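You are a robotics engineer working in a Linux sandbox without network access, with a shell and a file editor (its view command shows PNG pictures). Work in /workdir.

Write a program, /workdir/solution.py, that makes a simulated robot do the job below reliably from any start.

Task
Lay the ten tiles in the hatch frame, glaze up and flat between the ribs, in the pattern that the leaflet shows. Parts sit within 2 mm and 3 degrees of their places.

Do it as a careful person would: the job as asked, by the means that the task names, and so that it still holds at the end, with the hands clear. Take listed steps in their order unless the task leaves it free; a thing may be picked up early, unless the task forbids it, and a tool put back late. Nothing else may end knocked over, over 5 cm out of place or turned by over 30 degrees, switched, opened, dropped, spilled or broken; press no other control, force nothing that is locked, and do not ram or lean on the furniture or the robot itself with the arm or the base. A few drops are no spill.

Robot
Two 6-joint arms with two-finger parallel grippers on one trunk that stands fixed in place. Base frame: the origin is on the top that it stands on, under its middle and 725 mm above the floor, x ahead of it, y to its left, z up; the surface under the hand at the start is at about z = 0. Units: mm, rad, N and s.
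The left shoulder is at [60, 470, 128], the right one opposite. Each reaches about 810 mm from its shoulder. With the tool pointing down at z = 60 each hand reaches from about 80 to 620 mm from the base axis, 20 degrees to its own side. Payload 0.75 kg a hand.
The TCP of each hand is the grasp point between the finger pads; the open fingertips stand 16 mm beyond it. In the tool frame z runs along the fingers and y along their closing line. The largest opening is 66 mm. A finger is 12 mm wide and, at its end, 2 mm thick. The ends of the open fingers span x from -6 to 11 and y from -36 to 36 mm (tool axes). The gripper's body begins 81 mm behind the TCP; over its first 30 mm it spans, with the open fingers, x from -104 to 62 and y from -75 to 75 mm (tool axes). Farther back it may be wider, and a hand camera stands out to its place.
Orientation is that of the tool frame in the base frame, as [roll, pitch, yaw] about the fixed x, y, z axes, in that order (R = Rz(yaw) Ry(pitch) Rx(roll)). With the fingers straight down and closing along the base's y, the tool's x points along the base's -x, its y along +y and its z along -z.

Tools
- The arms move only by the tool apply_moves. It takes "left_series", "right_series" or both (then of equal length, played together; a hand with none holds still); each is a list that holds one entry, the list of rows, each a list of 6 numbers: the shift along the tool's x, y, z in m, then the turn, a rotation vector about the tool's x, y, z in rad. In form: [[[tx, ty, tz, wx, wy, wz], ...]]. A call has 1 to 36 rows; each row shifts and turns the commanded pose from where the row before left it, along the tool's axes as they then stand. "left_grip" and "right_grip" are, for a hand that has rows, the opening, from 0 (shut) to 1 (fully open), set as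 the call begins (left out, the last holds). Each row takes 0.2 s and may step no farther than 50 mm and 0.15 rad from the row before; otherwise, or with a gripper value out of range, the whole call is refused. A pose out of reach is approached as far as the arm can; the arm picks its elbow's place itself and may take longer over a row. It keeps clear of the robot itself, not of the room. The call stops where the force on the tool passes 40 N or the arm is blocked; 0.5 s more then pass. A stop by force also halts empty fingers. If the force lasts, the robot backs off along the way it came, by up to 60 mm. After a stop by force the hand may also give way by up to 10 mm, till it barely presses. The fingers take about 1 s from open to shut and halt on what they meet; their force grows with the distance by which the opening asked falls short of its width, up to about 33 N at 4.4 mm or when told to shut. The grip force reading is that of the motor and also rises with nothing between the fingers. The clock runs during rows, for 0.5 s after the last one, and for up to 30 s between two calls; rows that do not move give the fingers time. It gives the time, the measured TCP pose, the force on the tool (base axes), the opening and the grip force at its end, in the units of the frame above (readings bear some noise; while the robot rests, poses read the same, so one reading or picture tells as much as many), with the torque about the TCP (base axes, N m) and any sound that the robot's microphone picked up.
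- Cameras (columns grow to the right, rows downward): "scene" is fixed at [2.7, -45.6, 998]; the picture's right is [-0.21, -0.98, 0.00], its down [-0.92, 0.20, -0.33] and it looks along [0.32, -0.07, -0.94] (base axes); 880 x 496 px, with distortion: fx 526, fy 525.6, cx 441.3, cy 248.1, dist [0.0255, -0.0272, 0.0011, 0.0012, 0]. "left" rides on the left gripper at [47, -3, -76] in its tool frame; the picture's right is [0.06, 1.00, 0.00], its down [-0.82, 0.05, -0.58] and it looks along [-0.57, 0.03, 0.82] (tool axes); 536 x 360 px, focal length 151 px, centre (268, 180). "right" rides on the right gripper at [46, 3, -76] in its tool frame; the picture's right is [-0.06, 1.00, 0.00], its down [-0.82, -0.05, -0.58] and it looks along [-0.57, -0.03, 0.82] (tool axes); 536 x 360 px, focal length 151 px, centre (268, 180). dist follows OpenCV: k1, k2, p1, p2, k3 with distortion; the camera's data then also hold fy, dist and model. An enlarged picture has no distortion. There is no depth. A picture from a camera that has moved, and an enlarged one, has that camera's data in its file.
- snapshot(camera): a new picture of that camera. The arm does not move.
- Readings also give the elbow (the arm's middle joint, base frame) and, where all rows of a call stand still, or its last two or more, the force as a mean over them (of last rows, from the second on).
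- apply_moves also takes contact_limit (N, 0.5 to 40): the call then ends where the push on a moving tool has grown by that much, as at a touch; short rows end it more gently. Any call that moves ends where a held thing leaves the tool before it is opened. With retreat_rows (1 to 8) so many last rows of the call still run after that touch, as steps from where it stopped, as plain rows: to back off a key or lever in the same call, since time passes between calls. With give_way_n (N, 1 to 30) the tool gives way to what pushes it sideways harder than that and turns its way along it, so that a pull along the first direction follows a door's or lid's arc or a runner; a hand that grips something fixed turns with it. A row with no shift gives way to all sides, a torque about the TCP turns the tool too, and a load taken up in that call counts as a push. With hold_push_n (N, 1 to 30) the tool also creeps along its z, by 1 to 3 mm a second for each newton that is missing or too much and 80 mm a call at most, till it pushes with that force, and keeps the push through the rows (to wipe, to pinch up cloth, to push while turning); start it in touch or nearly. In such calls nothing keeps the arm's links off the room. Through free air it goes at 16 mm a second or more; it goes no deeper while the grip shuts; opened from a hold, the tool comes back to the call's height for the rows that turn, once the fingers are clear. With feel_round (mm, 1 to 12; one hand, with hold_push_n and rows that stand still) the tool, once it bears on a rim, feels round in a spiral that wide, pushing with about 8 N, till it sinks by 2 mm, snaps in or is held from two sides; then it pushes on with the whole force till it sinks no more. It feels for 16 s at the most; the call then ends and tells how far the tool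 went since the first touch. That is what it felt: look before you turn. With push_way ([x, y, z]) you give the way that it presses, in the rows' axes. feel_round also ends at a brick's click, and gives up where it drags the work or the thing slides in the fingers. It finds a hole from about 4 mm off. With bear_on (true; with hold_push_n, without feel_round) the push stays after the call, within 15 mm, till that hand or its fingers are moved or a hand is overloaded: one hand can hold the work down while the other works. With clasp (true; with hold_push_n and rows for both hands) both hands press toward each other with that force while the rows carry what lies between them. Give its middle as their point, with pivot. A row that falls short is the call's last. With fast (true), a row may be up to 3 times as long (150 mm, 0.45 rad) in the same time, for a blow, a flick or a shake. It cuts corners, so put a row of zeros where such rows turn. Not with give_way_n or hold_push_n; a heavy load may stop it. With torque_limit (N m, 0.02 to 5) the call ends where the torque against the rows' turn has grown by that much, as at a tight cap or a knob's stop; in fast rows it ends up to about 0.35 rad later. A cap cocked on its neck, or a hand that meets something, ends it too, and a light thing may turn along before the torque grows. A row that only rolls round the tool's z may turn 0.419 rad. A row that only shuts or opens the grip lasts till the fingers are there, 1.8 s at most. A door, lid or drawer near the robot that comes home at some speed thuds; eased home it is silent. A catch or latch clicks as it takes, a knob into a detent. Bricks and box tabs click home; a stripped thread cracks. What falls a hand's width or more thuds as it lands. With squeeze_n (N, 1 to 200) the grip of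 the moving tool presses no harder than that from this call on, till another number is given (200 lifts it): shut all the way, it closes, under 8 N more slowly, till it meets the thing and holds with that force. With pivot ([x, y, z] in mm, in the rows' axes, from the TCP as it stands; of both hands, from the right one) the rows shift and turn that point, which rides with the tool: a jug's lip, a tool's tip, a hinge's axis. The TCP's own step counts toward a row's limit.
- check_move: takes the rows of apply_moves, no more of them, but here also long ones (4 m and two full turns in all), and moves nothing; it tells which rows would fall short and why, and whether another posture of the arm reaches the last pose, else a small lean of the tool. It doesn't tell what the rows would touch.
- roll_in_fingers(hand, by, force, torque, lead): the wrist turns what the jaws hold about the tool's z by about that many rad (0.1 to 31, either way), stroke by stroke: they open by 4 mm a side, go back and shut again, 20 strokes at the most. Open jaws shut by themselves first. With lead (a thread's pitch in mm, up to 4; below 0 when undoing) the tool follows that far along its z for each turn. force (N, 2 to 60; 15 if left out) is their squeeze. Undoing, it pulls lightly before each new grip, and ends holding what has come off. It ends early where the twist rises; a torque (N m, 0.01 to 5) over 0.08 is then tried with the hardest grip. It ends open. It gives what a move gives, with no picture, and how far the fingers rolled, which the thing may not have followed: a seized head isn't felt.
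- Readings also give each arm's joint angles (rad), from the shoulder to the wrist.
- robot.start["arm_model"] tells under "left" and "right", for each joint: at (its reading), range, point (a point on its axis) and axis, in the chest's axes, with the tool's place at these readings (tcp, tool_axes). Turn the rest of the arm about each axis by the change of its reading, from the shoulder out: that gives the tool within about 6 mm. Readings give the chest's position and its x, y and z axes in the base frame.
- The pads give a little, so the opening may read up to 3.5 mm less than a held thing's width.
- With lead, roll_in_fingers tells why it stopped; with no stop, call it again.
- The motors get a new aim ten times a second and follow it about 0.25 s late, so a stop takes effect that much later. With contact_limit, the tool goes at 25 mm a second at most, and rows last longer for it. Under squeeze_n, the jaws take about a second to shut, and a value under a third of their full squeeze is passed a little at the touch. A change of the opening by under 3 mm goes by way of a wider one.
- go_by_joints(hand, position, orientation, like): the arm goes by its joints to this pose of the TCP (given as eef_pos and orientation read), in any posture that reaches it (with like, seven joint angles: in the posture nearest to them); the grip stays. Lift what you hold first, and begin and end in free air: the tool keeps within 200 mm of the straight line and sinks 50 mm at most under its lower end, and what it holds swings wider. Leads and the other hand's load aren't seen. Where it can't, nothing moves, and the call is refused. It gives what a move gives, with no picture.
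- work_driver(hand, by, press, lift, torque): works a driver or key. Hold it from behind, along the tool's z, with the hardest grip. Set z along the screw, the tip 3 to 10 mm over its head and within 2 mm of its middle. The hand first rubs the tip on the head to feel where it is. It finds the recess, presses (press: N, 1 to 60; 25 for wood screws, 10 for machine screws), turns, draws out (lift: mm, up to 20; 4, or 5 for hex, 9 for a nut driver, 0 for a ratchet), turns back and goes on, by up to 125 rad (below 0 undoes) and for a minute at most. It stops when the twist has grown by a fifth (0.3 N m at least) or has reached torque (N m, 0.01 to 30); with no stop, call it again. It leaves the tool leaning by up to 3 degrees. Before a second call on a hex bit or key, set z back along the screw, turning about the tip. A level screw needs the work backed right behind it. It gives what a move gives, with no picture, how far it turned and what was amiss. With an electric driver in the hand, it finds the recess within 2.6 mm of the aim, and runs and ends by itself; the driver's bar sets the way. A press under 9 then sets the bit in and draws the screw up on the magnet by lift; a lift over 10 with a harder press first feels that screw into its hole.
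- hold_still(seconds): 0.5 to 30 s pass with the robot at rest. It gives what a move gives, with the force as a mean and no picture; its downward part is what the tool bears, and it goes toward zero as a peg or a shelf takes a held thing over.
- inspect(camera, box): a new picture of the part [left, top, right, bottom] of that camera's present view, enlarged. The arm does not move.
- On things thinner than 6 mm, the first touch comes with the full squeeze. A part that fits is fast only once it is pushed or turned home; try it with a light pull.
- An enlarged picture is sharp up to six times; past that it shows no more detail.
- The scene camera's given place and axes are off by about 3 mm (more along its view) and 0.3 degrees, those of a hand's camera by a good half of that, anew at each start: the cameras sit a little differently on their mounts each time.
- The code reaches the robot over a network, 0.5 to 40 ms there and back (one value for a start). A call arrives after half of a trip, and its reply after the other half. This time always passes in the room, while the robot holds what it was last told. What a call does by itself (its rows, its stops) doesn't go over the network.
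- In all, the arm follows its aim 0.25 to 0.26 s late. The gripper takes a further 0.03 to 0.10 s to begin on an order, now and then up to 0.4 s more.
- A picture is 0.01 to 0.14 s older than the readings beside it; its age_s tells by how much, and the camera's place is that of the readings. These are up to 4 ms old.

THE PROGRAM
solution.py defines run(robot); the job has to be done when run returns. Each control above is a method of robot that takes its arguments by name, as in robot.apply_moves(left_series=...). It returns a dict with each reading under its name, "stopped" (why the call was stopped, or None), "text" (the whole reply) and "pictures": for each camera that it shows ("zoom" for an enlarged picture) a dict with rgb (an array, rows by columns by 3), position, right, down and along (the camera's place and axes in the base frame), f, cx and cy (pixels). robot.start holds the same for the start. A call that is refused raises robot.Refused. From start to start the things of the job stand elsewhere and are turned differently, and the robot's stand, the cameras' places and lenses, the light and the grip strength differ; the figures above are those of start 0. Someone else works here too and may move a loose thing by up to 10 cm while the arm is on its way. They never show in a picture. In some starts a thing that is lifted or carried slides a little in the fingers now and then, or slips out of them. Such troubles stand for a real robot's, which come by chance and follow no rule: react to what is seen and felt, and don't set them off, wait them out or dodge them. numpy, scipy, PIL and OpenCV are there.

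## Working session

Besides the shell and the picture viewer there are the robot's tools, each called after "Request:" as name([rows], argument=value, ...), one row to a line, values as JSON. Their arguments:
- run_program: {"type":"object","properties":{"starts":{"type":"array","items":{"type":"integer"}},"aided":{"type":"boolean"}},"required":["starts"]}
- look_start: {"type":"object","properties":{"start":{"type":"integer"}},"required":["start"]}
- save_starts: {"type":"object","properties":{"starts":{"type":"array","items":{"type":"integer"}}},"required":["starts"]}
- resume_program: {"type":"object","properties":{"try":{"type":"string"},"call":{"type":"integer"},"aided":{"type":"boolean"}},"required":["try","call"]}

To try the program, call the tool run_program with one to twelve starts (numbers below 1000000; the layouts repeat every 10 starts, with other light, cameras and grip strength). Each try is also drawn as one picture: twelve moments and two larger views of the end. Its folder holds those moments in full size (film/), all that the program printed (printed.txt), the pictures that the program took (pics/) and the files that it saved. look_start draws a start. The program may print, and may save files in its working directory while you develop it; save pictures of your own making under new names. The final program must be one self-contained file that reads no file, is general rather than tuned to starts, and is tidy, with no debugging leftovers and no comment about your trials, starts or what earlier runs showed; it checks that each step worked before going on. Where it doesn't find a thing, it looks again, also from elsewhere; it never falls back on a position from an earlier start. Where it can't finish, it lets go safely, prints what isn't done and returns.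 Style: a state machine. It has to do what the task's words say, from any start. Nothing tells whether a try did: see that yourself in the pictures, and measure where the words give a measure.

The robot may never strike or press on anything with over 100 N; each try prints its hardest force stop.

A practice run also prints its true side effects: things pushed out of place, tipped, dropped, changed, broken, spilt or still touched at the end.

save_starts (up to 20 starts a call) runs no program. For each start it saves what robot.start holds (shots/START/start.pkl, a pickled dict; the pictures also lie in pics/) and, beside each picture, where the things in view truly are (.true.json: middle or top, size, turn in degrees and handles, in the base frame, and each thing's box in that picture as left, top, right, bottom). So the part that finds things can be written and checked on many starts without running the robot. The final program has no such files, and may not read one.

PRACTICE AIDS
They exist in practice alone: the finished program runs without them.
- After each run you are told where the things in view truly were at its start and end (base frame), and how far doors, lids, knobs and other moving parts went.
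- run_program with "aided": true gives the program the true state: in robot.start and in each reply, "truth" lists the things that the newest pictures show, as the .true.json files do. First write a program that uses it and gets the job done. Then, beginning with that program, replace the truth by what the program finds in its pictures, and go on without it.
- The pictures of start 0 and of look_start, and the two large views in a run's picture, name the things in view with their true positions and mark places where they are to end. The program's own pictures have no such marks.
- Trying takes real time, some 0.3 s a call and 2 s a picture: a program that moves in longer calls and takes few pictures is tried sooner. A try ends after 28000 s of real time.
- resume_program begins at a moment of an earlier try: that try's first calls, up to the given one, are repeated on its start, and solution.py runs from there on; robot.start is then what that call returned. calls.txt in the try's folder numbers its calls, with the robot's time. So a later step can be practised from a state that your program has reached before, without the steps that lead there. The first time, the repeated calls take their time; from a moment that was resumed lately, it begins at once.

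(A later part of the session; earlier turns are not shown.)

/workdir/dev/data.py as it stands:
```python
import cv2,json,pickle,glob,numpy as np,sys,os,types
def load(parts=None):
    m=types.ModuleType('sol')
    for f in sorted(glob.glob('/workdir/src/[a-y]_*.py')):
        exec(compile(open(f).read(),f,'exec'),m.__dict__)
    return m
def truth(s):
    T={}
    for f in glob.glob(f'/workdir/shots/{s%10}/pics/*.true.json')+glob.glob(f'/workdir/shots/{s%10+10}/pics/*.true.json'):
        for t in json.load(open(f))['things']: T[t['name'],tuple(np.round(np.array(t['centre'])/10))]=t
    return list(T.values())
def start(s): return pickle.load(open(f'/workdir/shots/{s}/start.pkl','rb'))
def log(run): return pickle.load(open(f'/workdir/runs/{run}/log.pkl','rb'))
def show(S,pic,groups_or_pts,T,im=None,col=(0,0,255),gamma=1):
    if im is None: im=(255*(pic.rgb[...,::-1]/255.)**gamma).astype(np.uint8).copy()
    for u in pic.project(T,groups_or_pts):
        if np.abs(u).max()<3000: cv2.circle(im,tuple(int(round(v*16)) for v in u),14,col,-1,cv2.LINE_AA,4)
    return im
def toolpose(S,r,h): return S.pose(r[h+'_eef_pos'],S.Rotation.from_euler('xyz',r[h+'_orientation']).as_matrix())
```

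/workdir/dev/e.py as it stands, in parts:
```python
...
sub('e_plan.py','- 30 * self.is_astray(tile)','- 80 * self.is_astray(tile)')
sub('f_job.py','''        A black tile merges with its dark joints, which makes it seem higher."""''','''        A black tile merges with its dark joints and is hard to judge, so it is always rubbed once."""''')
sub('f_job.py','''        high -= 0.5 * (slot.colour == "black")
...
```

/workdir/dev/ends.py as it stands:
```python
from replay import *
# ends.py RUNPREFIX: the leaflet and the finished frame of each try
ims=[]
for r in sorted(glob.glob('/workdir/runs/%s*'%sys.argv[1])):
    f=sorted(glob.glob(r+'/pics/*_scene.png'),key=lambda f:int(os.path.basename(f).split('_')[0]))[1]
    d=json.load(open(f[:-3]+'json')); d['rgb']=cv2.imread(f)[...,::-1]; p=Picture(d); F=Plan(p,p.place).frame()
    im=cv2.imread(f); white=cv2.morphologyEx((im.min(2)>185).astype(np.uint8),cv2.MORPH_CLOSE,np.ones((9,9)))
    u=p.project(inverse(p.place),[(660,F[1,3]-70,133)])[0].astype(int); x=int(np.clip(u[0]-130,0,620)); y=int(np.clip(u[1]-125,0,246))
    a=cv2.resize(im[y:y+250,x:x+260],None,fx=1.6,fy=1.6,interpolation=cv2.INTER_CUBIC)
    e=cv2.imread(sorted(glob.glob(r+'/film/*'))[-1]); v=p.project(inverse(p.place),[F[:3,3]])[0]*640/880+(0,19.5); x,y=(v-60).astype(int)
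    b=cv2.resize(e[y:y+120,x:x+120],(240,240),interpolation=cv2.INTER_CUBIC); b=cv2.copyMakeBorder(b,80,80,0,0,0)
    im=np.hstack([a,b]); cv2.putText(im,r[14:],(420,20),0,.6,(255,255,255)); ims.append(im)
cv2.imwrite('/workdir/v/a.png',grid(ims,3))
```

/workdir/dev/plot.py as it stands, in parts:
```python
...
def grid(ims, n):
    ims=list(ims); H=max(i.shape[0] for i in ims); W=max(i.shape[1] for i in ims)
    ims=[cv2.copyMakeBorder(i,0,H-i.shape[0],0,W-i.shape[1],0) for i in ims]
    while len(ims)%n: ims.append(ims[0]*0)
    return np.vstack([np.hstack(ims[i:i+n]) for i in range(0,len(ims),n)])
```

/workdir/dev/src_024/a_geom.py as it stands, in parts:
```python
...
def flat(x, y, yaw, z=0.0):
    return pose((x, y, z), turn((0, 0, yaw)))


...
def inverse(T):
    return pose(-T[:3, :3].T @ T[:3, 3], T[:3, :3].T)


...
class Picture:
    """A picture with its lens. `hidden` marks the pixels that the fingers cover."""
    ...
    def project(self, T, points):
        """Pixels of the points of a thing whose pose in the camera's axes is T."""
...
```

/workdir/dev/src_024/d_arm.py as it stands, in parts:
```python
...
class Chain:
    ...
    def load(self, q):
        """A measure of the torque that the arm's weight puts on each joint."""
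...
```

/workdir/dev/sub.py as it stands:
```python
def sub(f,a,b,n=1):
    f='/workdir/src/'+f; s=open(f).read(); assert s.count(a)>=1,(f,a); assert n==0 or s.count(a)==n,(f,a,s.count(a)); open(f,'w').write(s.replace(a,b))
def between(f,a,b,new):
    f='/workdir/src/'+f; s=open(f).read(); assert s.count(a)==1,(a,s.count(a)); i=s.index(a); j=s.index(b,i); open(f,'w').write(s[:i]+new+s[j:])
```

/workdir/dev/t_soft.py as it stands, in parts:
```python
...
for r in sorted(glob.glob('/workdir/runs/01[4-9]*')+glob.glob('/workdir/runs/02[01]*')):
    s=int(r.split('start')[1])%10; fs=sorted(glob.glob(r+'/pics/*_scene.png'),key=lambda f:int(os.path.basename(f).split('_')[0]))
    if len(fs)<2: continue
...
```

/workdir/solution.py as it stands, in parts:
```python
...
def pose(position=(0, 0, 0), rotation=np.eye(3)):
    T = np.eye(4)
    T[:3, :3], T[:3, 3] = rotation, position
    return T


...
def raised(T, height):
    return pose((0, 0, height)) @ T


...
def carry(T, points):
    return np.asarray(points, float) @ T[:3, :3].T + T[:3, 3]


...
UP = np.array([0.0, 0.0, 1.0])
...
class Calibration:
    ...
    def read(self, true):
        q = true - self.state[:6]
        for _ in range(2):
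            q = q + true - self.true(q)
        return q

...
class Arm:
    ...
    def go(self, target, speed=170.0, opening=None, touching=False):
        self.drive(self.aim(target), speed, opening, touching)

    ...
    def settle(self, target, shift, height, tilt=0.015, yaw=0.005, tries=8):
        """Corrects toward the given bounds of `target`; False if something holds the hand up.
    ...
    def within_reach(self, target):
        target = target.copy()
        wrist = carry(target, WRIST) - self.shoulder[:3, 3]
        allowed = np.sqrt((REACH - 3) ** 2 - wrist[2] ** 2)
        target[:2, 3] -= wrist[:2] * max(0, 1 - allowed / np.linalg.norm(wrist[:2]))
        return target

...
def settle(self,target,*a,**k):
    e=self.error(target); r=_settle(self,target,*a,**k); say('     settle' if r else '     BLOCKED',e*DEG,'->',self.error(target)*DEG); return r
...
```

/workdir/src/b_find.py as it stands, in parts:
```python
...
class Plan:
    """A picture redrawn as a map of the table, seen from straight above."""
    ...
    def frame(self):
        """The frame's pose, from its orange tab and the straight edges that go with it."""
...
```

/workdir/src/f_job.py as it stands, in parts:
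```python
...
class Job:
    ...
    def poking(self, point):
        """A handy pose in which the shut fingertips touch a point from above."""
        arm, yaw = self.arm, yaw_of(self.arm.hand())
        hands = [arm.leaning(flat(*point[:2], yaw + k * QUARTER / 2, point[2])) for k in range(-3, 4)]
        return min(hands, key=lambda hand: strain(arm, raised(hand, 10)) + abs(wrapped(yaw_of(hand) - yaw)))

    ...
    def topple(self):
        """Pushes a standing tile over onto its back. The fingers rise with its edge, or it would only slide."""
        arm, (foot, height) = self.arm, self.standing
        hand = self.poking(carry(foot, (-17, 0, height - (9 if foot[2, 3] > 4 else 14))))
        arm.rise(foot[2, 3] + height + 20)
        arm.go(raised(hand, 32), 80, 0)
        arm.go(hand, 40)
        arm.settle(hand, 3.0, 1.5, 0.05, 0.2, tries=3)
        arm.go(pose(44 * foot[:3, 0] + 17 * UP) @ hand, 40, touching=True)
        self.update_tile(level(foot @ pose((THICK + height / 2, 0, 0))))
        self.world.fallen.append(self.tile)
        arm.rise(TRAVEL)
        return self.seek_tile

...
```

```bash
cd /workdir && grep -n -A14 "^ 226" runs/026_start136/log.txt | cut -c1-260 | head -50; grep -n "^ 22[0-9]\|^ 21[0-9]" runs/026_start136/log.txt | cut -c1-260 | head -60; head -c 1500 runs/026_start136/printed.txt
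```

```text
353: 226   398       drive r [-1.   2.1 27.2] miss [-0.6 -1.5 -2.4] at [286.2 123.2  50.3] gap 63.0
354: 226   398 TOPPLE foot [ 287.2  127.2    8.4   -0.    -0.  -105.9] height 23 ODD [('narrow', [280.0, 127.0, 20.0], -14.0, 90)]
355: 226   398 RECOVER 
356- 228   401 SURVEY 
357- 229   402       drive l [2.7 2.  0.9] miss [ 1.5  0.4 -0.2] at [301.5 517.2 219.8] gap 65.9
358- 230   408       drive r [  14.2 -629.   164.3] miss [-2.6 -0.2  1.7] at [ 297.4 -517.4  221.7] gap 65.9
359- 232   415       drive l [ 61.5 -36.7 -49.3] miss [ 2.   0.2 -0.7] at [365.  480.8 169.3] gap 65.9
360- 235   428       drive l [   6.4 -319.9    2.2] miss [-1.  -0.2 -0.7] at [365.4 160.2 169.3] gap 65.9
361- 238   439       drive l [-125.2    0.    -0.3] miss [-1.1 -1.6 -1.6] at [237.5 158.1 168.4] gap 65.9
362- 240   445       drive l [ 55.8 357.8  50.5] miss [-3.7  1.7 -2.1] at [296.4 518.5 217.8] gap 65.9
363- 241   453       drive r [-126.6  379.5  -50.9] miss [-1.1  0.3 -2.1] at [ 184.2 -134.2  167.9] gap 65.9
364- 243   456       drive r [185.8 -23.1   2.9] miss [1.4 0.6 3.5] at [ 367.7 -159.8  173.6] gap 65.9
365- 245   459       drive r [  -1.8 -260.8   -4.9] miss [ 1.8  1.1 -1. ] at [ 361.  -420.7  168.9] gap 65.9
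366- 246   459 CALIBRATE loose 7 frame [ 325.9   63.6    0.    -0.    -0.  -102. ]
367- 246   459 CHOOSE 
368- 246   459 APPROACH Slot(colour='black', x=13, y=-52, yaw=1.5707963267948966) right <black> [ 320. -124.   -2.] r=433 direct=True width 49 grip [ 0.  0.  5.  0.  0. 90.] ODD [('narrow', [280.0, 127.0, 20.0], -14.0, 90)]
369- 247   472       drive r [ -26.   297.4 -116.3] miss [ 0.9 -1.9  0.5] at [ 342.7 -123.1   51.6] gap 65.9
334: 210   365    TRUE red tilt 0 z [8.0, 18.0] at [ 0.4 -0.4] rubs 0 -> choose SEATED
335: 210   365 SPOIL frame 3.0396358782612096
336: 210   365 APPROACH Slot(colour='black', x=13, y=-52, yaw=1.5707963267948966) right <black> [ 431.2 -377.5    0. ] r=383 direct=False width 49 grip [ -0.   -3.5   4.5  24.7 -24.7  87.5] ODD []
337: 211   372       drive r [ 224.6 -437.2   -0.4] miss [0.7 2.1 6.2] at [ 432.7 -372.1   55.3] gap 66.0
338: 212   372     tile 9/24 moved [-4.4  6.7  0.1  0.  -0.  -0.5]
339: 212   372     tile 26/26 moved [ 0.5  0.8  0.3  0.  -0.  -0.6]
340: 212   372 GRASP  ODD []
341: 213   375       drive r [ -8.4  -5.  -36.4] miss [ 0.5 -1.6 -1.5] at [ 425.9 -378.1   17.2] gap 66.0
342: 214   375     tile 39/47 moved [-0.5  0.  -0.4 -0.  -0.  -0.2]
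343: 215   376       drive r [ -0.2   1.3 -12.8] miss [ 0.4 -0.7 -0.9] at [ 426.2 -377.5    3.4] gap 65.9
344: 216   376     tile 48/54 moved [-0.2 -0.1  0.1  0.  -0.  -0.2]
345: 217   378       drive r [-0.2  0.7  0.9] miss [0.  1.  0.1] at [ 426.1 -375.7    4.5] gap 65.7
346: 217   378      settle [-0.1  0.8  1.   0.1 -0.3 -0.3] -> [-0.  -1.  -0.1  0.5  0.1 -0.2]
347: 218   378     tile 39/40 moved [-0.2  0.1  0.3  0.  -0.1  0.1]
348: 220   382       drive r [ 0.5  0.2 40.2] miss [-1.4 -0.6 -0.9] at [ 424.9 -376.2   44.3] gap 47.7
349: 221   386       drive r [-197.5  346.6   10.9] miss [-0.4  0.5 -2.6] at [229.4 -26.6  48.1] gap 47.7
350: 222   391       drive r [ 68.2 143.8  12.4] miss [ 1.5  1.2 12. ] at [287.9 125.7  66.8] gap 47.7
351: 223   393       drive r [ -0.4  -2.8 -35.5] miss [-0.4  0.6 -2.2] at [286.  124.9  30.6] gap 47.7
352: 224   395       drive r [  0.7  -1.6 -10. ] miss [0.9 0.5 6. ] at [287.2 124.9  28. ] gap 47.7
353: 226   398       drive r [-1.   2.1 27.2] miss [-0.6 -1.5 -2.4] at [286.2 123.2  50.3] gap 63.0
354: 226   398 TOPPLE foot [ 287.2  127.2    8.4   -0.    -0.  -105.9] height 23 ODD [('narrow', [280.0, 127.0, 20.0], -14.0, 90)]
355: 226   398 RECOVER 
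356: 228   401 SURVEY 
357: 229   402       drive l [2.7 2.  0.9] miss [ 1.5  0.4 -0.2] at [301.5 517.2 219.8] gap 65.9
topple was interrupted: out of reach
set_down was interrupted: stopped in row 11 (right hand): the held thing left the tool; the commanded pose is now the measured one
Not done: no tile was seen seated for black at (13, -52), yellow at (26, 0), teal at (52, 52), teal at (-52, -52), cream at (78, -26)
```

```bash
cd /workdir && python3 - <<'E'
import sys; sys.path.insert(0,'dev')
from sub import *
sub('f_job.py','''        arm.go(raised(hand, 32), 80, 0)
        arm.go(hand, 40)
        arm.settle(hand, 3.0, 1.5, 0.05, 0.2, tries=3)
        arm.go(pose(44 * foot[:3, 0] + 17 * UP) @ hand, 40, touching=True)
''','''        arm.go(arm.within_reach(raised(hand, 32)), 80, 0)
        arm.go(hand, 40)
        arm.settle(hand, 3.0, 1.5, 0.05, 0.2, tries=3)
        arm.go(arm.within_reach(pose(44 * foot[:3, 0] + 17 * UP) @ hand), 40, touching=True)
''')
sub('f_job.py','''        hand = self.poking(carry(foot, (-17, 0, height - (9 if foot[2, 3] > 4 else 14))))
''','''        hand = arm.within_reach(self.poking(carry(foot, (-17, 0, height - (9 if foot[2, 3] > 4 else 14)))))
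''')
E
dev/build.sh; awk 'length>120' solution.py; grep -n "open(\|pickle\|truth\|trial\|TODO\|debug" solution.py; cp -r src dev/src_027; cp solution.py dev/sol_027.py
python3 - <<'E'
# poor man's pyflakes: unused names
import ast,re
s=open('/workdir/solution.py').read(); t=ast.parse(s)
names=set()
for n in ast.walk(t):
    if isinstance(n,(ast.FunctionDef,ast.ClassDef)): names.add(n.name)
    if isinstance(n,ast.Name) and isinstance(n.ctx,ast.Store): names.add(n.id)
    if isinstance(n,ast.Attribute) and isinstance(n.ctx,ast.Store): names.add(n.attr)
    if isinstance(n,ast.alias): names.add(n.asname or n.name)
    if isinstance(n,ast.arg): names.add(n.arg)
print([n for n in names if len(re.findall(r'\b%s\b'%re.escape(n),s))<2])
E
```

```text
1962 solution.py
1062:    def in_the_open(self, target):
1090:        if apart(self.hand(), self.in_the_open(self.hand())) > 10:
1091:            self.go(self.in_the_open(self.hand()), 120)
1093:        self.go(self.in_the_open(target), opening=opening)
1094:        if apart(self.off_trunk(target), self.in_the_open(target)) > 8:
[]
```

Request:
run_program(starts=[1500,2741,3982,5123,6364,8505,11746,23987,45128,67369,120450,555553])

```text
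start 1500: the program ran to its end; ended at 833 s after 539 calls; force stops 0; side effects: none; picture: runs/027_start1500/film.png
truly, at the start (base frame, mm): hatch frame middle [294.0, -190.0, 7.0], turned -88.0 degrees; long tile middle [260.0, -356.0, 5.0], turned 5.0 degrees; long tile middle [522.0, 86.0, 5.0], turned -60.0 degrees; long tile middle [469.0, -467.0, 5.0], turned -67.0 degrees; long tile middle [266.0, -13.0, 5.0], turned 25.0 degrees; square tile middle [211.0, -460.0, 5.0], turned -70.0 degrees; square tile middle [287.0, 184.0, 5.0], turned -63.0 degrees; narrow tile middle [351.0, 94.0, 5.0], turned -97.0 degrees; narrow tile middle [375.0, -346.0, 5.0], turned 15.0 degrees; narrow tile middle [181.0, 125.0, 5.0], turned 17.0 degrees; narrow tile middle [380.0, -445.0, 5.0], turned -12.0 degrees; leaflet middle [667.0, -254.0, 133.0], turned -86.0 degrees
truly, at the end (base frame, mm): hatch frame middle [294.0, -190.0, 7.0], turned -88.0 degrees; long tile middle [339.0, -241.0, 13.0], turned -88.0 degrees; long tile middle [232.0, -140.0, 13.0], turned -88.0 degrees; long tile middle [262.0, -269.0, 13.0], turned -178.0 degrees; long tile middle [309.0, -112.0, 13.0], turned 2.0 degrees; square tile middle [285.0, -165.0, 13.0], turned 1.0 degrees; square tile middle [286.0, -216.0, 13.0], turned -178.0 degrees; narrow tile middle [234.0, -205.0, 13.0], turned 2.0 degrees; narrow tile middle [323.0, -164.0, 13.0], turned -88.0 degrees; narrow tile middle [235.0, -231.0, 13.0], turned -178.0 degrees; narrow tile middle [350.0, -163.0, 13.0], turned -88.0 degrees
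Not done: no tile was seen seated for black at (13, -52)

start 2741: the program ran to its end; ended at 906 s after 579 calls; force stops 0; side effects: none; picture: runs/027_start2741/film.png
truly, at the start (base frame, mm): hatch frame middle [279.0, -131.0, 7.0], turned -94.0 degrees; long tile middle [244.0, -306.0, 5.0], turned -14.0 degrees; long tile middle [521.0, 135.0, 5.0], turned -57.0 degrees; long tile middle [413.0, -519.0, 5.0], turned -69.0 degrees; long tile middle [183.0, 68.0, 5.0], turned -5.0 degrees; square tile middle [320.0, -490.0, 5.0], turned -75.0 degrees; square tile middle [334.0, 123.0, 5.0], turned -95.0 degrees; narrow tile middle [412.0, 84.0, 5.0], turned -52.0 degrees; narrow tile middle [352.0, -360.0, 5.0], turned 25.0 degrees; narrow tile middle [208.0, 192.0, 5.0], turned -1.0 degrees; narrow tile middle [266.0, -559.0, 5.0], turned 33.0 degrees; leaflet middle [623.0, -213.0, 133.0], turned -108.0 degrees
truly, at the end (base frame, mm): hatch frame middle [279.0, -132.0, 7.0], turned -95.0 degrees; long tile middle [319.0, -187.0, 13.0], turned -95.0 degrees; long tile middle [223.0, -75.0, 13.0], turned -94.0 degrees; long tile middle [238.0, -206.0, 13.0], turned 175.0 degrees; long tile middle [303.0, -56.0, 13.0], turned -5.0 degrees; square tile middle [273.0, -105.0, 13.0], turned -5.0 degrees; square tile middle [269.0, -157.0, 13.0], turned -96.0 degrees; narrow tile middle [218.0, -139.0, 13.0], turned -5.0 degrees; narrow tile middle [311.0, -108.0, 13.0], turned 85.0 degrees; narrow tile middle [216.0, -166.0, 13.0], turned -5.0 degrees; narrow tile middle [338.0, -111.0, 13.0], turned 85.0 degrees
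All ten tiles are laid.

start 3982: the program ran to its end; ended at 630 s after 433 calls; force stops 0; side effects: none; picture: runs/027_start3982/film.png
truly, at the start (base frame, mm): hatch frame middle [315.0, -111.0, 7.0], turned -101.0 degrees; long tile middle [261.0, -310.0, 5.0], turned 7.0 degrees; long tile middle [447.0, 170.0, 5.0], turned -105.0 degrees; long tile middle [419.0, -491.0, 5.0], turned -76.0 degrees; long tile middle [188.0, 75.0, 5.0], turned -4.0 degrees; square tile middle [316.0, -411.0, 5.0], turned -59.0 degrees; square tile middle [334.0, 177.0, 5.0], turned -126.0 degrees; narrow tile middle [274.0, 81.0, 5.0], turned -87.0 degrees; narrow tile middle [430.0, -349.0, 5.0], turned 20.0 degrees; narrow tile middle [198.0, 226.0, 5.0], turned 16.0 degrees; narrow tile middle [307.0, -578.0, 5.0], turned -16.0 degrees; leaflet middle [658.0, -221.0, 133.0], turned -95.0 degrees
truly, at the end (base frame, mm): hatch frame middle [315.0, -111.0, 7.0], turned -101.0 degrees; long tile middle [348.0, -171.0, 13.0], turned -101.0 degrees; long tile middle [265.0, -49.0, 13.0], turned 79.0 degrees; long tile middle [347.0, -38.0, 13.0], turned -11.0 degrees; long tile middle [266.0, -181.0, 13.0], turned 169.0 degrees; square tile middle [311.0, -84.0, 13.0], turned -10.0 degrees; square tile middle [301.0, -135.0, 13.0], turned 169.0 degrees; narrow tile middle [253.0, -112.0, 13.0], turned -11.0 degrees; narrow tile middle [349.0, -91.0, 13.0], turned 79.0 degrees; narrow tile middle [248.0, -138.0, 13.0], turned 170.0 degrees; narrow tile middle [374.0, -96.0, 13.0], turned 79.0 degrees
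All ten tiles are laid.

start 5123: the program ran to its end; ended at 832 s after 560 calls; force stops 0; side effects: none; picture: runs/027_start5123/film.png
truly, at the start (base frame, mm): hatch frame middle [289.0, -176.0, 7.0], turned -110.0 degrees; long tile middle [193.0, -386.0, 5.0], turned 12.0 degrees; long tile middle [473.0, 170.0, 5.0], turned -91.0 degrees; long tile middle [409.0, -482.0, 5.0], turned -116.0 degrees; long tile middle [175.0, 59.0, 5.0], turned 7.0 degrees; square tile middle [297.0, -396.0, 5.0], turned -54.0 degrees; square tile middle [383.0, 164.0, 5.0], turned -82.0 degrees; narrow tile middle [351.0, 34.0, 5.0], turned -53.0 degrees; narrow tile middle [472.0, -252.0, 5.0], turned -10.0 degrees; narrow tile middle [388.0, 274.0, 5.0], turned -24.0 degrees; narrow tile middle [373.0, -588.0, 5.0], turned 11.0 degrees; leaflet middle [660.0, -281.0, 133.0], turned -83.0 degrees
truly, at the end (base frame, mm): hatch frame middle [288.0, -176.0, 7.0], turned -110.0 degrees; long tile middle [312.0, -240.0, 13.0], turned -110.0 degrees; long tile middle [249.0, -107.0, 13.0], turned -110.0 degrees; long tile middle [331.0, -109.0, 13.0], turned 160.0 degrees; long tile middle [229.0, -237.0, 13.0], turned 160.0 degrees; square tile middle [289.0, -149.0, 13.0], turned -20.0 degrees; square tile middle [272.0, -198.0, 13.0], turned -20.0 degrees; narrow tile middle [227.0, -168.0, 13.0], turned -20.0 degrees; narrow tile middle [219.0, -192.0, 13.0], turned -20.0 degrees; narrow tile middle [326.0, -162.0, 13.0], turned -110.0 degrees; narrow tile middle [350.0, -171.0, 13.0], turned 70.0 degrees; leaflet middle [660.0, -281.0, 133.0], turned -83.0 degrees
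All ten tiles are laid.

start 6364: the program ran to its end; ended at 764 s after 461 calls; force stops 0; side effects: none; picture: runs/027_start6364/film.png
truly, at the start (base frame, mm): hatch frame middle [358.0, 73.0, 7.0], turned -124.0 degrees; long tile middle [152.0, -33.0, 5.0], turned -11.0 degrees; long tile middle [478.0, 437.0, 5.0], turned -95.0 degrees; long tile middle [430.0, -255.0, 5.0], turned -85.0 degrees; long tile middle [211.0, 272.0, 5.0], turned -2.0 degrees; square tile middle [278.0, -145.0, 5.0], turned -57.0 degrees; square tile middle [257.0, 432.0, 5.0], turned -95.0 degrees; narrow tile middle [483.0, 329.0, 5.0], turned -96.0 degrees; narrow tile middle [487.0, -107.0, 5.0], turned -31.0 degrees; narrow tile middle [341.0, 505.0, 5.0], turned 8.0 degrees; narrow tile middle [184.0, -248.0, 5.0], turned -22.0 degrees; leaflet middle [680.0, 74.0, 133.0], turned -92.0 degrees
truly, at the end (base frame, mm): hatch frame middle [359.0, 73.0, 7.0], turned -124.0 degrees; long tile middle [366.0, 6.0, 13.0], turned -124.0 degrees; long tile middle [338.0, 149.0, 13.0], turned -124.0 degrees; long tile middle [286.0, 28.0, 13.0], turned -34.0 degrees; long tile middle [417.0, 127.0, 13.0], turned -34.0 degrees; square tile middle [366.0, 98.0, 13.0], turned 146.0 degrees; square tile middle [337.0, 57.0, 13.0], turned 146.0 degrees; narrow tile middle [301.0, 96.0, 13.0], turned 146.0 degrees; narrow tile middle [287.0, 74.0, 13.0], turned 146.0 degrees; narrow tile middle [398.0, 77.0, 13.0], turned -124.0 degrees; narrow tile middle [420.0, 63.0, 13.0], turned -124.0 degrees
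All ten tiles are laid.

start 8505: the program ran to its end; ended at 721 s after 499 calls; force stops 0; side effects: none; picture: runs/027_start8505/film.png
truly, at the start (base frame, mm): hatch frame middle [305.0, -189.0, 7.0], turned -94.0 degrees; long tile middle [289.0, -378.0, 5.0], turned -5.0 degrees; long tile middle [423.0, 185.0, 5.0], turned -53.0 degrees; long tile middle [467.0, -527.0, 5.0], turned -90.0 degrees; long tile middle [314.0, 40.0, 5.0], turned 28.0 degrees; square tile middle [214.0, -488.0, 5.0], turned -49.0 degrees; square tile middle [291.0, 139.0, 5.0], turned -83.0 degrees; narrow tile middle [459.0, 70.0, 5.0], turned -105.0 degrees; narrow tile middle [489.0, -358.0, 5.0], turned 26.0 degrees; narrow tile middle [290.0, 257.0, 5.0], turned -26.0 degrees; narrow tile middle [283.0, -560.0, 5.0], turned -8.0 degrees; leaflet middle [659.0, -221.0, 133.0], turned -89.0 degrees
truly, at the end (base frame, mm): hatch frame middle [305.0, -189.0, 7.0], turned -94.0 degrees; long tile middle [344.0, -244.0, 13.0], turned -94.0 degrees; long tile middle [248.0, -133.0, 13.0], turned -94.0 degrees; long tile middle [265.0, -264.0, 13.0], turned 176.0 degrees; long tile middle [328.0, -113.0, 13.0], turned -4.0 degrees; square tile middle [298.0, -163.0, 13.0], turned -94.0 degrees; square tile middle [295.0, -215.0, 13.0], turned -94.0 degrees; narrow tile middle [244.0, -198.0, 13.0], turned -4.0 degrees; narrow tile middle [242.0, -224.0, 13.0], turned -4.0 degrees; narrow tile middle [337.0, -166.0, 13.0], turned -94.0 degrees; narrow tile middle [364.0, -167.0, 13.0], turned 86.0 degrees
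grasp was interrupted: a pose was out of reach
All ten tiles are laid.

start 11746: the program ran to its end; ended at 792 s after 505 calls; force stops 0; side effects: none; picture: runs/027_start11746/film.png
truly, at the start (base frame, mm): hatch frame middle [329.0, 67.0, 7.0], turned -102.0 degrees; long tile middle [284.0, -122.0, 5.0], turned 7.0 degrees; long tile middle [487.0, 330.0, 5.0], turned -74.0 degrees; long tile middle [505.0, -148.0, 5.0], turned -89.0 degrees; long tile middle [137.0, 249.0, 5.0], turned 30.0 degrees; square tile middle [350.0, -223.0, 5.0], turned -84.0 degrees; square tile middle [358.0, 400.0, 5.0], turned -106.0 degrees; narrow tile middle [372.0, 258.0, 5.0], turned -110.0 degrees; narrow tile middle [415.0, -133.0, 5.0], turned -3.0 degrees; narrow tile middle [302.0, 488.0, 5.0], turned 25.0 degrees; narrow tile middle [447.0, -315.0, 5.0], turned -16.0 degrees; leaflet middle [678.0, 19.0, 133.0], turned -88.0 degrees
truly, at the end (base frame, mm): hatch frame middle [329.0, 67.0, 7.0], turned -102.0 degrees; long tile middle [361.0, 7.0, 13.0], turned 78.0 degrees; long tile middle [282.0, 130.0, 13.0], turned 78.0 degrees; long tile middle [279.0, -2.0, 13.0], turned -12.0 degrees; long tile middle [363.0, 139.0, 13.0], turned 168.0 degrees; square tile middle [327.0, 94.0, 13.0], turned -103.0 degrees; square tile middle [315.0, 43.0, 13.0], turned 168.0 degrees; narrow tile middle [390.0, 80.0, 13.0], turned -102.0 degrees; narrow tile middle [262.0, 42.0, 13.0], turned -12.0 degrees; narrow tile middle [365.0, 85.0, 13.0], turned 78.0 degrees; narrow tile middle [268.0, 67.0, 13.0], turned -12.0 degrees
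All ten tiles are laid.

start 23987: the program ran to its end; ended at 725 s after 469 calls; force stops 0; side effects: none; picture: runs/027_start23987/film.png
truly, at the start (base frame, mm): hatch frame middle [321.0, -71.0, 7.0], turned -87.0 degrees; long tile middle [296.0, -265.0, 5.0], turned 18.0 degrees; long tile middle [474.0, 254.0, 5.0], turned -105.0 degrees; long tile middle [448.0, -390.0, 5.0], turned -105.0 degrees; long tile middle [237.0, 136.0, 5.0], turned 7.0 degrees; square tile middle [255.0, -359.0, 5.0], turned -80.0 degrees; square tile middle [282.0, 220.0, 5.0], turned -99.0 degrees; narrow tile middle [370.0, 171.0, 5.0], turned -85.0 degrees; narrow tile middle [452.0, -236.0, 5.0], turned -17.0 degrees; narrow tile middle [185.0, 254.0, 5.0], turned -35.0 degrees; narrow tile middle [348.0, -392.0, 5.0], turned -23.0 degrees; leaflet middle [661.0, -113.0, 133.0], turned -96.0 degrees
truly, at the end (base frame, mm): hatch frame middle [321.0, -71.0, 7.0], turned -87.0 degrees; long tile middle [367.0, -120.0, 13.0], turned -87.0 degrees; long tile middle [258.0, -23.0, 13.0], turned 93.0 degrees; long tile middle [291.0, -151.0, 13.0], turned 3.0 degrees; long tile middle [333.0, 7.0, 13.0], turned 3.0 degrees; square tile middle [311.0, -46.0, 13.0], turned 3.0 degrees; square tile middle [313.0, -98.0, 13.0], turned -177.0 degrees; narrow tile middle [261.0, -87.0, 13.0], turned 3.0 degrees; narrow tile middle [349.0, -43.0, 13.0], turned -87.0 degrees; narrow tile middle [263.0, -113.0, 13.0], turned 3.0 degrees; narrow tile middle [375.0, -42.0, 13.0], turned -87.0 degrees
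All ten tiles are laid.

start 45128: the program ran to its end; ended at 760 s after 481 calls; force stops 0; side effects: none; picture: runs/027_start45128/film.png
truly, at the start (base frame, mm): hatch frame middle [351.0, -144.0, 7.0], turned -98.0 degrees; long tile middle [162.0, -330.0, 5.0], turned -2.0 degrees; long tile middle [525.0, 144.0, 5.0], turned -101.0 degrees; long tile middle [488.0, -403.0, 5.0], turned -92.0 degrees; long tile middle [272.0, 32.0, 5.0], turned -1.0 degrees; square tile middle [266.0, -433.0, 5.0], turned -110.0 degrees; square tile middle [422.0, 185.0, 5.0], turned -119.0 degrees; narrow tile middle [460.0, 21.0, 5.0], turned -77.0 degrees; narrow tile middle [402.0, -398.0, 5.0], turned -27.0 degrees; narrow tile middle [281.0, 201.0, 5.0], turned 14.0 degrees; narrow tile middle [370.0, -515.0, 5.0], turned 25.0 degrees; leaflet middle [641.0, -235.0, 133.0], turned -92.0 degrees
truly, at the end (base frame, mm): hatch frame middle [351.0, -144.0, 7.0], turned -98.0 degrees; long tile middle [298.0, -85.0, 13.0], turned 82.0 degrees; long tile middle [387.0, -201.0, 13.0], turned 82.0 degrees; long tile middle [306.0, -216.0, 13.0], turned -8.0 degrees; long tile middle [379.0, -69.0, 13.0], turned -8.0 degrees; square tile middle [346.0, -117.0, 13.0], turned -9.0 degrees; square tile middle [339.0, -168.0, 13.0], turned -98.0 degrees; narrow tile middle [290.0, -148.0, 13.0], turned -8.0 degrees; narrow tile middle [384.0, -121.0, 13.0], turned -98.0 degrees; narrow tile middle [286.0, -174.0, 13.0], turned 173.0 degrees; narrow tile middle [410.0, -126.0, 13.0], turned 83.0 degrees
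All ten tiles are laid.

start 67369: the program ran to its end; ended at 680 s after 458 calls; force stops 0; side effects: none; picture: runs/027_start67369/film.png
truly, at the start (base frame, mm): hatch frame middle [335.0, -118.0, 7.0], turned -92.0 degrees; long tile middle [395.0, -291.0, 5.0], turned -2.0 degrees; long tile middle [454.0, 200.0, 5.0], turned -91.0 degrees; long tile middle [394.0, -533.0, 5.0], turned -81.0 degrees; long tile middle [153.0, 52.0, 5.0], turned -13.0 degrees; square tile middle [269.0, -408.0, 5.0], turned -87.0 degrees; square tile middle [177.0, 177.0, 5.0], turned -114.0 degrees; narrow tile middle [318.0, 129.0, 5.0], turned -119.0 degrees; narrow tile middle [421.0, -375.0, 5.0], turned -23.0 degrees; narrow tile middle [354.0, 196.0, 5.0], turned 36.0 degrees; narrow tile middle [296.0, -597.0, 5.0], turned -4.0 degrees; leaflet middle [614.0, -256.0, 133.0], turned -105.0 degrees
truly, at the end (base frame, mm): hatch frame middle [335.0, -117.0, 7.0], turned -92.0 degrees; long tile middle [377.0, -170.0, 13.0], turned -92.0 degrees; long tile middle [276.0, -64.0, 13.0], turned 88.0 degrees; long tile middle [354.0, -40.0, 13.0], turned -2.0 degrees; long tile middle [298.0, -194.0, 13.0], turned -1.0 degrees; square tile middle [327.0, -91.0, 13.0], turned -2.0 degrees; square tile middle [325.0, -142.0, 13.0], turned -92.0 degrees; narrow tile middle [274.0, -129.0, 13.0], turned 178.0 degrees; narrow tile middle [366.0, -92.0, 13.0], turned -92.0 degrees; narrow tile middle [274.0, -154.0, 13.0], turned 179.0 degrees; narrow tile middle [392.0, -93.0, 13.0], turned 88.0 degrees; leaflet middle [614.0, -256.0, 133.0], turned -105.0 degrees
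All ten tiles are laid.

start 120450: the program ran to its end; ended at 883 s after 591 calls; force stops 0; side effects: none; picture: runs/027_start120450/film.png
truly, at the start (base frame, mm): hatch frame middle [294.0, -190.0, 7.0], turned -88.0 degrees; long tile middle [260.0, -356.0, 5.0], turned 5.0 degrees; long tile middle [522.0, 86.0, 5.0], turned -60.0 degrees; long tile middle [469.0, -467.0, 5.0], turned -67.0 degrees; long tile middle [266.0, -13.0, 5.0], turned 25.0 degrees; square tile middle [211.0, -460.0, 5.0], turned -70.0 degrees; square tile middle [287.0, 184.0, 5.0], turned -63.0 degrees; narrow tile middle [351.0, 94.0, 5.0], turned -97.0 degrees; narrow tile middle [375.0, -346.0, 5.0], turned 15.0 degrees; narrow tile middle [181.0, 125.0, 5.0], turned 17.0 degrees; narrow tile middle [380.0, -445.0, 5.0], turned -12.0 degrees; leaflet middle [667.0, -254.0, 133.0], turned -86.0 degrees
truly, at the end (base frame, mm): hatch frame middle [294.0, -190.0, 7.0], turned -88.0 degrees; long tile middle [339.0, -241.0, 13.0], turned -89.0 degrees; long tile middle [232.0, -140.0, 13.0], turned 92.0 degrees; long tile middle [262.0, -269.0, 13.0], turned -178.0 degrees; long tile middle [309.0, -112.0, 13.0], turned 2.0 degrees; square tile middle [285.0, -165.0, 13.0], turned -88.0 degrees; square tile middle [286.0, -216.0, 13.0], turned -88.0 degrees; narrow tile middle [234.0, -205.0, 13.0], turned -179.0 degrees; narrow tile middle [323.0, -164.0, 13.0], turned -88.0 degrees; narrow tile middle [234.0, -231.0, 13.0], turned -178.0 degrees; narrow tile middle [350.0, -163.0, 13.0], turned -88.0 degrees
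set_down was interrupted: stopped in row 13 (left hand): the held thing left the tool; the commanded pose is now the measured one
grasp was interrupted: a pose was out of reach
grasp was interrupted: a pose was out of reach
grasp was interrupted: stopped in row 5 (right hand): the held thing left the tool; the commanded pose is now the measured one
All ten tiles are laid.

start 555553: the program ran to its end; ended at 679 s after 443 calls; force stops 0; side effects: none; picture: runs/027_start555553/film.png
truly, at the start (base frame, mm): hatch frame middle [289.0, -176.0, 7.0], turned -110.0 degrees; long tile middle [193.0, -386.0, 5.0], turned 12.0 degrees; long tile middle [473.0, 170.0, 5.0], turned -91.0 degrees; long tile middle [409.0, -482.0, 5.0], turned -116.0 degrees; long tile middle [175.0, 59.0, 5.0], turned 7.0 degrees; square tile middle [297.0, -396.0, 5.0], turned -54.0 degrees; square tile middle [383.0, 164.0, 5.0], turned -82.0 degrees; narrow tile middle [351.0, 34.0, 5.0], turned -53.0 degrees; narrow tile middle [472.0, -252.0, 5.0], turned -10.0 degrees; narrow tile middle [388.0, 274.0, 5.0], turned -24.0 degrees; narrow tile middle [373.0, -588.0, 5.0], turned 11.0 degrees; leaflet middle [660.0, -281.0, 133.0], turned -83.0 degrees
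truly, at the end (base frame, mm): hatch frame middle [287.0, -179.0, 7.0], turned -110.0 degrees; long tile middle [311.0, -242.0, 13.0], turned -110.0 degrees; long tile middle [248.0, -109.0, 13.0], turned -110.0 degrees; long tile middle [330.0, -111.0, 13.0], turned 160.0 degrees; long tile middle [228.0, -240.0, 13.0], turned 160.0 degrees; square tile middle [288.0, -152.0, 13.0], turned -20.0 degrees; square tile middle [271.0, -200.0, 13.0], turned -20.0 degrees; narrow tile middle [227.0, -170.0, 13.0], turned -20.0 degrees; narrow tile middle [218.0, -194.0, 13.0], turned -20.0 degrees; narrow tile middle [324.0, -165.0, 13.0], turned -110.0 degrees; narrow tile middle [350.0, -173.0, 13.0], turned 70.0 degrees; leaflet middle [660.0, -281.0, 133.0], turned -83.0 degrees
All ten tiles are laid.
```

```bash
cd /workdir && cmp solution.py dev/sol_027.py && echo same; ls runs/027_start1500; cat > dev/verify027.py <<'E'
import numpy as np
E={
1500:[(294,-190,-88),(339,-241,-88),(232,-140,-88),(262,-269,-178),(309,-112,2),(285,-165,1),(286,-216,-178),(234,-205,2),(323,-164,-88),(235,-231,-178),(350,-163,-88)],
2741:[(279,-132,-95),(319,-187,-95),(223,-75,-94),(238,-206,175),(303,-56,-5),(273,-105,-5),(269,-157,-96),(218,-139,-5),(311,-108,85),(216,-166,-5),(338,-111,85)],
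3982:[(315,-111,-101),(348,-171,-101),(265,-49,79),(347,-38,-11),(266,-181,169),(311,-84,-10),(301,-135,169),(253,-112,-11),(349,-91,79),(248,-138,170),(374,-96,79)],
5123:[(288,-176,-110),(312,-240,-110),(249,-107,-110),(331,-109,160),(229,-237,160),(289,-149,-20),(272,-198,-20),(227,-168,-20),(219,-192,-20),(326,-162,-110),(350,-171,70)],
6364:[(359,73,-124),(366,6,-124),(338,149,-124),(286,28,-34),(417,127,-34),(366,98,146),(337,57,146),(301,96,146),(287,74,146),(398,77,-124),(420,63,-124)],
8505:[(305,-189,-94),(344,-244,-94),(248,-133,-94),(265,-264,176),(328,-113,-4),(298,-163,-94),(295,-215,-94),(244,-198,-4),(242,-224,-4),(337,-166,-94),(364,-167,86)],
11746:[(329,67,-102),(361,7,78),(282,130,78),(279,-2,-12),(363,139,168),(327,94,-103),(315,43,168),(390,80,-102),(262,42,-12),(365,85,78),(268,67,-12)],
23987:[(321,-71,-87),(367,-120,-87),(258,-23,93),(291,-151,3),(333,7,3),(311,-46,3),(313,-98,-177),(261,-87,3),(349,-43,-87),(263,-113,3),(375,-42,-87)],
45128:[(351,-144,-98),(298,-85,82),(387,-201,82),(306,-216,-8),(379,-69,-8),(346,-117,-9),(339,-168,-98),(290,-148,-8),(384,-121,-98),(286,-174,173),(410,-126,83)],
67369:[(335,-117,-92),(377,-170,-92),(276,-64,88),(354,-40,-2),(298,-194,-1),(327,-91,-2),(325,-142,-92),(274,-129,178),(366,-92,-92),(274,-154,179),(392,-93,88)],
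120450:[(294,-190,-88),(339,-241,-89),(232,-140,92),(262,-269,-178),(309,-112,2),(285,-165,-88),(286,-216,-88),(234,-205,-179),(323,-164,-88),(234,-231,-178),(350,-163,-88)],
555553:[(287,-179,-110),(311,-242,-110),(248,-109,-110),(330,-111,160),(228,-240,160),(288,-152,-20),(271,-200,-20),(227,-170,-20),(218,-194,-20),(324,-165,-110),(350,-173,70)]}
E
sed -n '/^S=/,$p' dev/verify020.py >> dev/verify027.py; python3 dev/verify027.py; sed -i 's/F=Plan(p,p.place).frame()/F=Plan(p,p.place,None).frame()/' dev/ends.py; cd dev && python3 ends.py 027; cat replay.py | head -40
```

```text
same
calls.txt
film
film.png
pics
printed.txt
solution.py
1500 10 max off 1.2 mm max turn 1 [0.6 0.3 0.3 0.6 0.8 0.5 0.1 1.2 0.1 1.1] teal teal cream cream blue yellow black red red black
2741 10 max off 1.3 mm max turn 1 [1.3 0.3 0.7 0.3 0.4 0.8 0.8 1.  0.8 0.4] teal teal cream cream blue yellow black red red black
3982 10 max off 1.4 mm max turn 1 [0.7 0.8 0.2 0.3 0.6 0.7 0.3 0.9 0.3 1.4] teal teal cream cream blue yellow black red red black
5123 10 max off 1.2 mm max turn 0 [0.9 0.6 0.3 0.5 0.4 1.  0.6 1.2 0.4 0.1] teal teal cream cream blue yellow black red red black
6364 10 max off 1.4 mm max turn 0 [0.4 0.9 0.9 0.9 1.4 0.9 0.6 0.5 1.  0.4] teal teal cream cream blue yellow black red red black
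8505 10 max off 0.8 mm max turn 0 [0.8 0.3 0.4 0.6 0.6 0.7 0.4 0.3 0.8 0.8] teal teal cream cream blue yellow black red red black
11746 10 max off 1.4 mm max turn 1 [0.3 1.4 0.1 0.9 0.9 0.4 0.8 0.6 1.3 0.9] teal teal cream cream blue yellow black red red black
23987 10 max off 1.6 mm max turn 0 [0.7 0.8 0.5 1.6 0.5 1.1 0.3 1.2 0.4 1.1] teal teal cream cream blue yellow black red red black
45128 10 max off 1.7 mm max turn 1 [1.  0.6 0.4 0.3 0.2 0.6 0.9 1.7 0.4 0.6] teal teal cream cream blue yellow black red red black
67369 10 max off 1.3 mm max turn 1 [0.6 1.1 1.3 0.3 0.5 0.9 1.1 0.4 0.8 0.4] teal teal cream cream blue yellow black red red black
120450 10 max off 1.2 mm max turn 1 [0.6 0.3 0.3 0.6 0.8 0.5 0.1 1.2 0.9 1.1] teal teal cream cream blue yellow black red red black
555553 10 max off 1.5 mm max turn 0 [1.2 0.4 0.7 0.5 0.4 1.  1.4 1.5 0.6 1.4] teal teal cream cream blue yellow black red red black
from data import *; from plot import *
S=load(); globals().update({k:v for k,v in S.__dict__.items() if not k.startswith('__')})
np.set_printoptions(precision=1, suppress=True, linewidth=200); DEG=np.r_[1,1,1,57.3,57.3,57.3]
_L={}
def fits(run):
    if run not in _L: _L[run]=pickle.load(open(f'/workdir/runs/{run}/log.pkl','rb'))[0]
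    return _L[run]
_F={}
def pic(run,call,hidden=None):
    if run not in _F:
        fs=sorted((f for f in glob.glob(f'/workdir/runs/{run}/pics/*.png') if not os.path.basename(f).startswith('000')),key=lambda f:int(os.path.basename(f).split('_')[0]))
        cs=[int(l.split()[0]) for l in open(f'/workdir/runs/{run}/calls.txt') if 'inspect' in l or 'snapshot' in l]; assert len(fs)==len(cs),(len(fs),len(cs)); _F[run]=dict(zip(cs,fs))
    f=_F[run][call]; d=json.load(open(f[:-3]+'json')); d['rgb']=cv2.imread(f)[...,::-1]
    p=Picture(d); p.call=call
    if hidden is not None: p.hidden=np.unpackbits(hidden)[:p.hidden.size].reshape(p.hidden.shape)>0
    return p
def groups_of(p,e,T):
    if e['name']=='fit_tile':
        return tile_edges(p,T,e['args'][0])
    return frame_edges(p,T,e['args'][2] if len(e['args'])>2 else [])
def draw(p,groups,T,scale=2,crop=None,marks=True,text=''):
    im=cv2.resize(p.rgb[...,::-1].astype(np.uint8),None,fx=scale,fy=scale,interpolation=cv2.INTER_CUBIC); U=[]
    for c in cv2.findContours(cv2.resize(p.hidden.astype(np.uint8),None,fx=scale,fy=scale,interpolation=0),cv2.RETR_LIST,cv2.CHAIN_APPROX_SIMPLE)[0]: cv2.polylines(im,[c],True,(200,200,0))
    for g in groups:
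        g=thinned(p,T,g)
        if not len(g.points): continue
        J,i,off,st,seen=cross_edges(p,T,g,3); u=(p.project(T,g.points)+.5)*scale-.5; U.append(u[seen])
        for k in np.nonzero(seen)[0] if marks else ():
            ok=(np.abs(off[i==k])<1.2).any(); cv2.circle(im,tuple(int(round(v*16)) for v in u[k]),18,(0,255,0) if ok else (0,0,255),-1,cv2.LINE_AA,4)
    if crop and U and len(np.vstack(U)):
        U=np.vstack(U); c=(U.min(0)+U.max(0))/2; w,h=crop; x=int(np.clip(c[0]-w/2,0,im.shape[1]-w)); y=int(np.clip(c[1]-h/2,0,im.shape[0]-h)); im=im[y:y+h,x:x+w].copy()
    cv2.putText(im,text,(3,13),0,.45,(255,0,255)); return im
def view(cases,name='fit_tile',scale=2,crop=(380,330),n=4,which=0,marks=True):
    ims=[]
    for run,call in cases:
        e=[e for e in fits(run) if e['call']==call and e['name']==name][which]; p=pic(run,call,e['hidden']); T=e['fit'][0]
        ims.append(draw(p,groups_of(p,e,T),T,scale,crop,marks,f"{run[-7:]} {call} {e['state']} {e['fit'][3]}/{e['fit'][2]}"))
    cv2.imwrite('/workdir/v/a.png',grid(ims,n))Traceback (most recent call last):
  File "/workdir/dev/ends.py", line 8, in <module>
    u=p.project(inverse(p.place),[(660,F[1,3]-70,133)])[0].astype(int); x=int(np.clip(u[0]-130,0,620)); y=int(np.clip(u[1]-125,0,246))
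                                       ~^^^^^
TypeError: 'NoneType' object is not subscriptable
```

```bash
cd /workdir/dev && cat > ends.py <<'E'
from replay import *
# ends.py RUNPREFIX: the leaflet and the finished frame of each try
ims=[]
for r in sorted(glob.glob('/workdir/runs/%s*'%sys.argv[1])):
    fs=sorted(glob.glob(r+'/pics/*_scene.png'),key=lambda f:int(os.path.basename(f).split('_')[0]))
    F=None
    for k,g in enumerate(fs[1:]+fs[:1]):
        d=json.load(open(g[:-3]+'json')); d['rgb']=cv2.imread(g)[...,::-1]; p=Picture(d); F=Plan(p,p.place,None).frame()
        if F is not None: break
        print(r,os.path.basename(g),'no frame')
    f=fs[1]
    if F is None: F=flat(300,-120,0)
    im=cv2.imread(f)
    u=p.project(inverse(p.place),[(660,F[1,3]-70,133)])[0].astype(int); x=int(np.clip(u[0]-130,0,620)); y=int(np.clip(u[1]-125,0,246))
    a=cv2.resize(im[y:y+250,x:x+260],None,fx=1.6,fy=1.6,interpolation=cv2.INTER_CUBIC)
    e=cv2.imread(sorted(glob.glob(r+'/film/*'))[-1]); v=p.project(inverse(p.place),[F[:3,3]])[0]*640/880+(0,19.5); x,y=(v-60).astype(int)
    b=cv2.resize(e[y:y+120,x:x+120],(240,240),interpolation=cv2.INTER_CUBIC); b=cv2.copyMakeBorder(b,80,80,0,0,0)
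    im=np.hstack([a,b]); cv2.putText(im,r[14:],(420,20),0,.6,(255,255,255)); ims.append(im)
cv2.imwrite('/workdir/v/a.png',grid(ims,3))
E
python3 ends.py 027
```

```text
/workdir/runs/027_start555553 006_scene.png no frame
```

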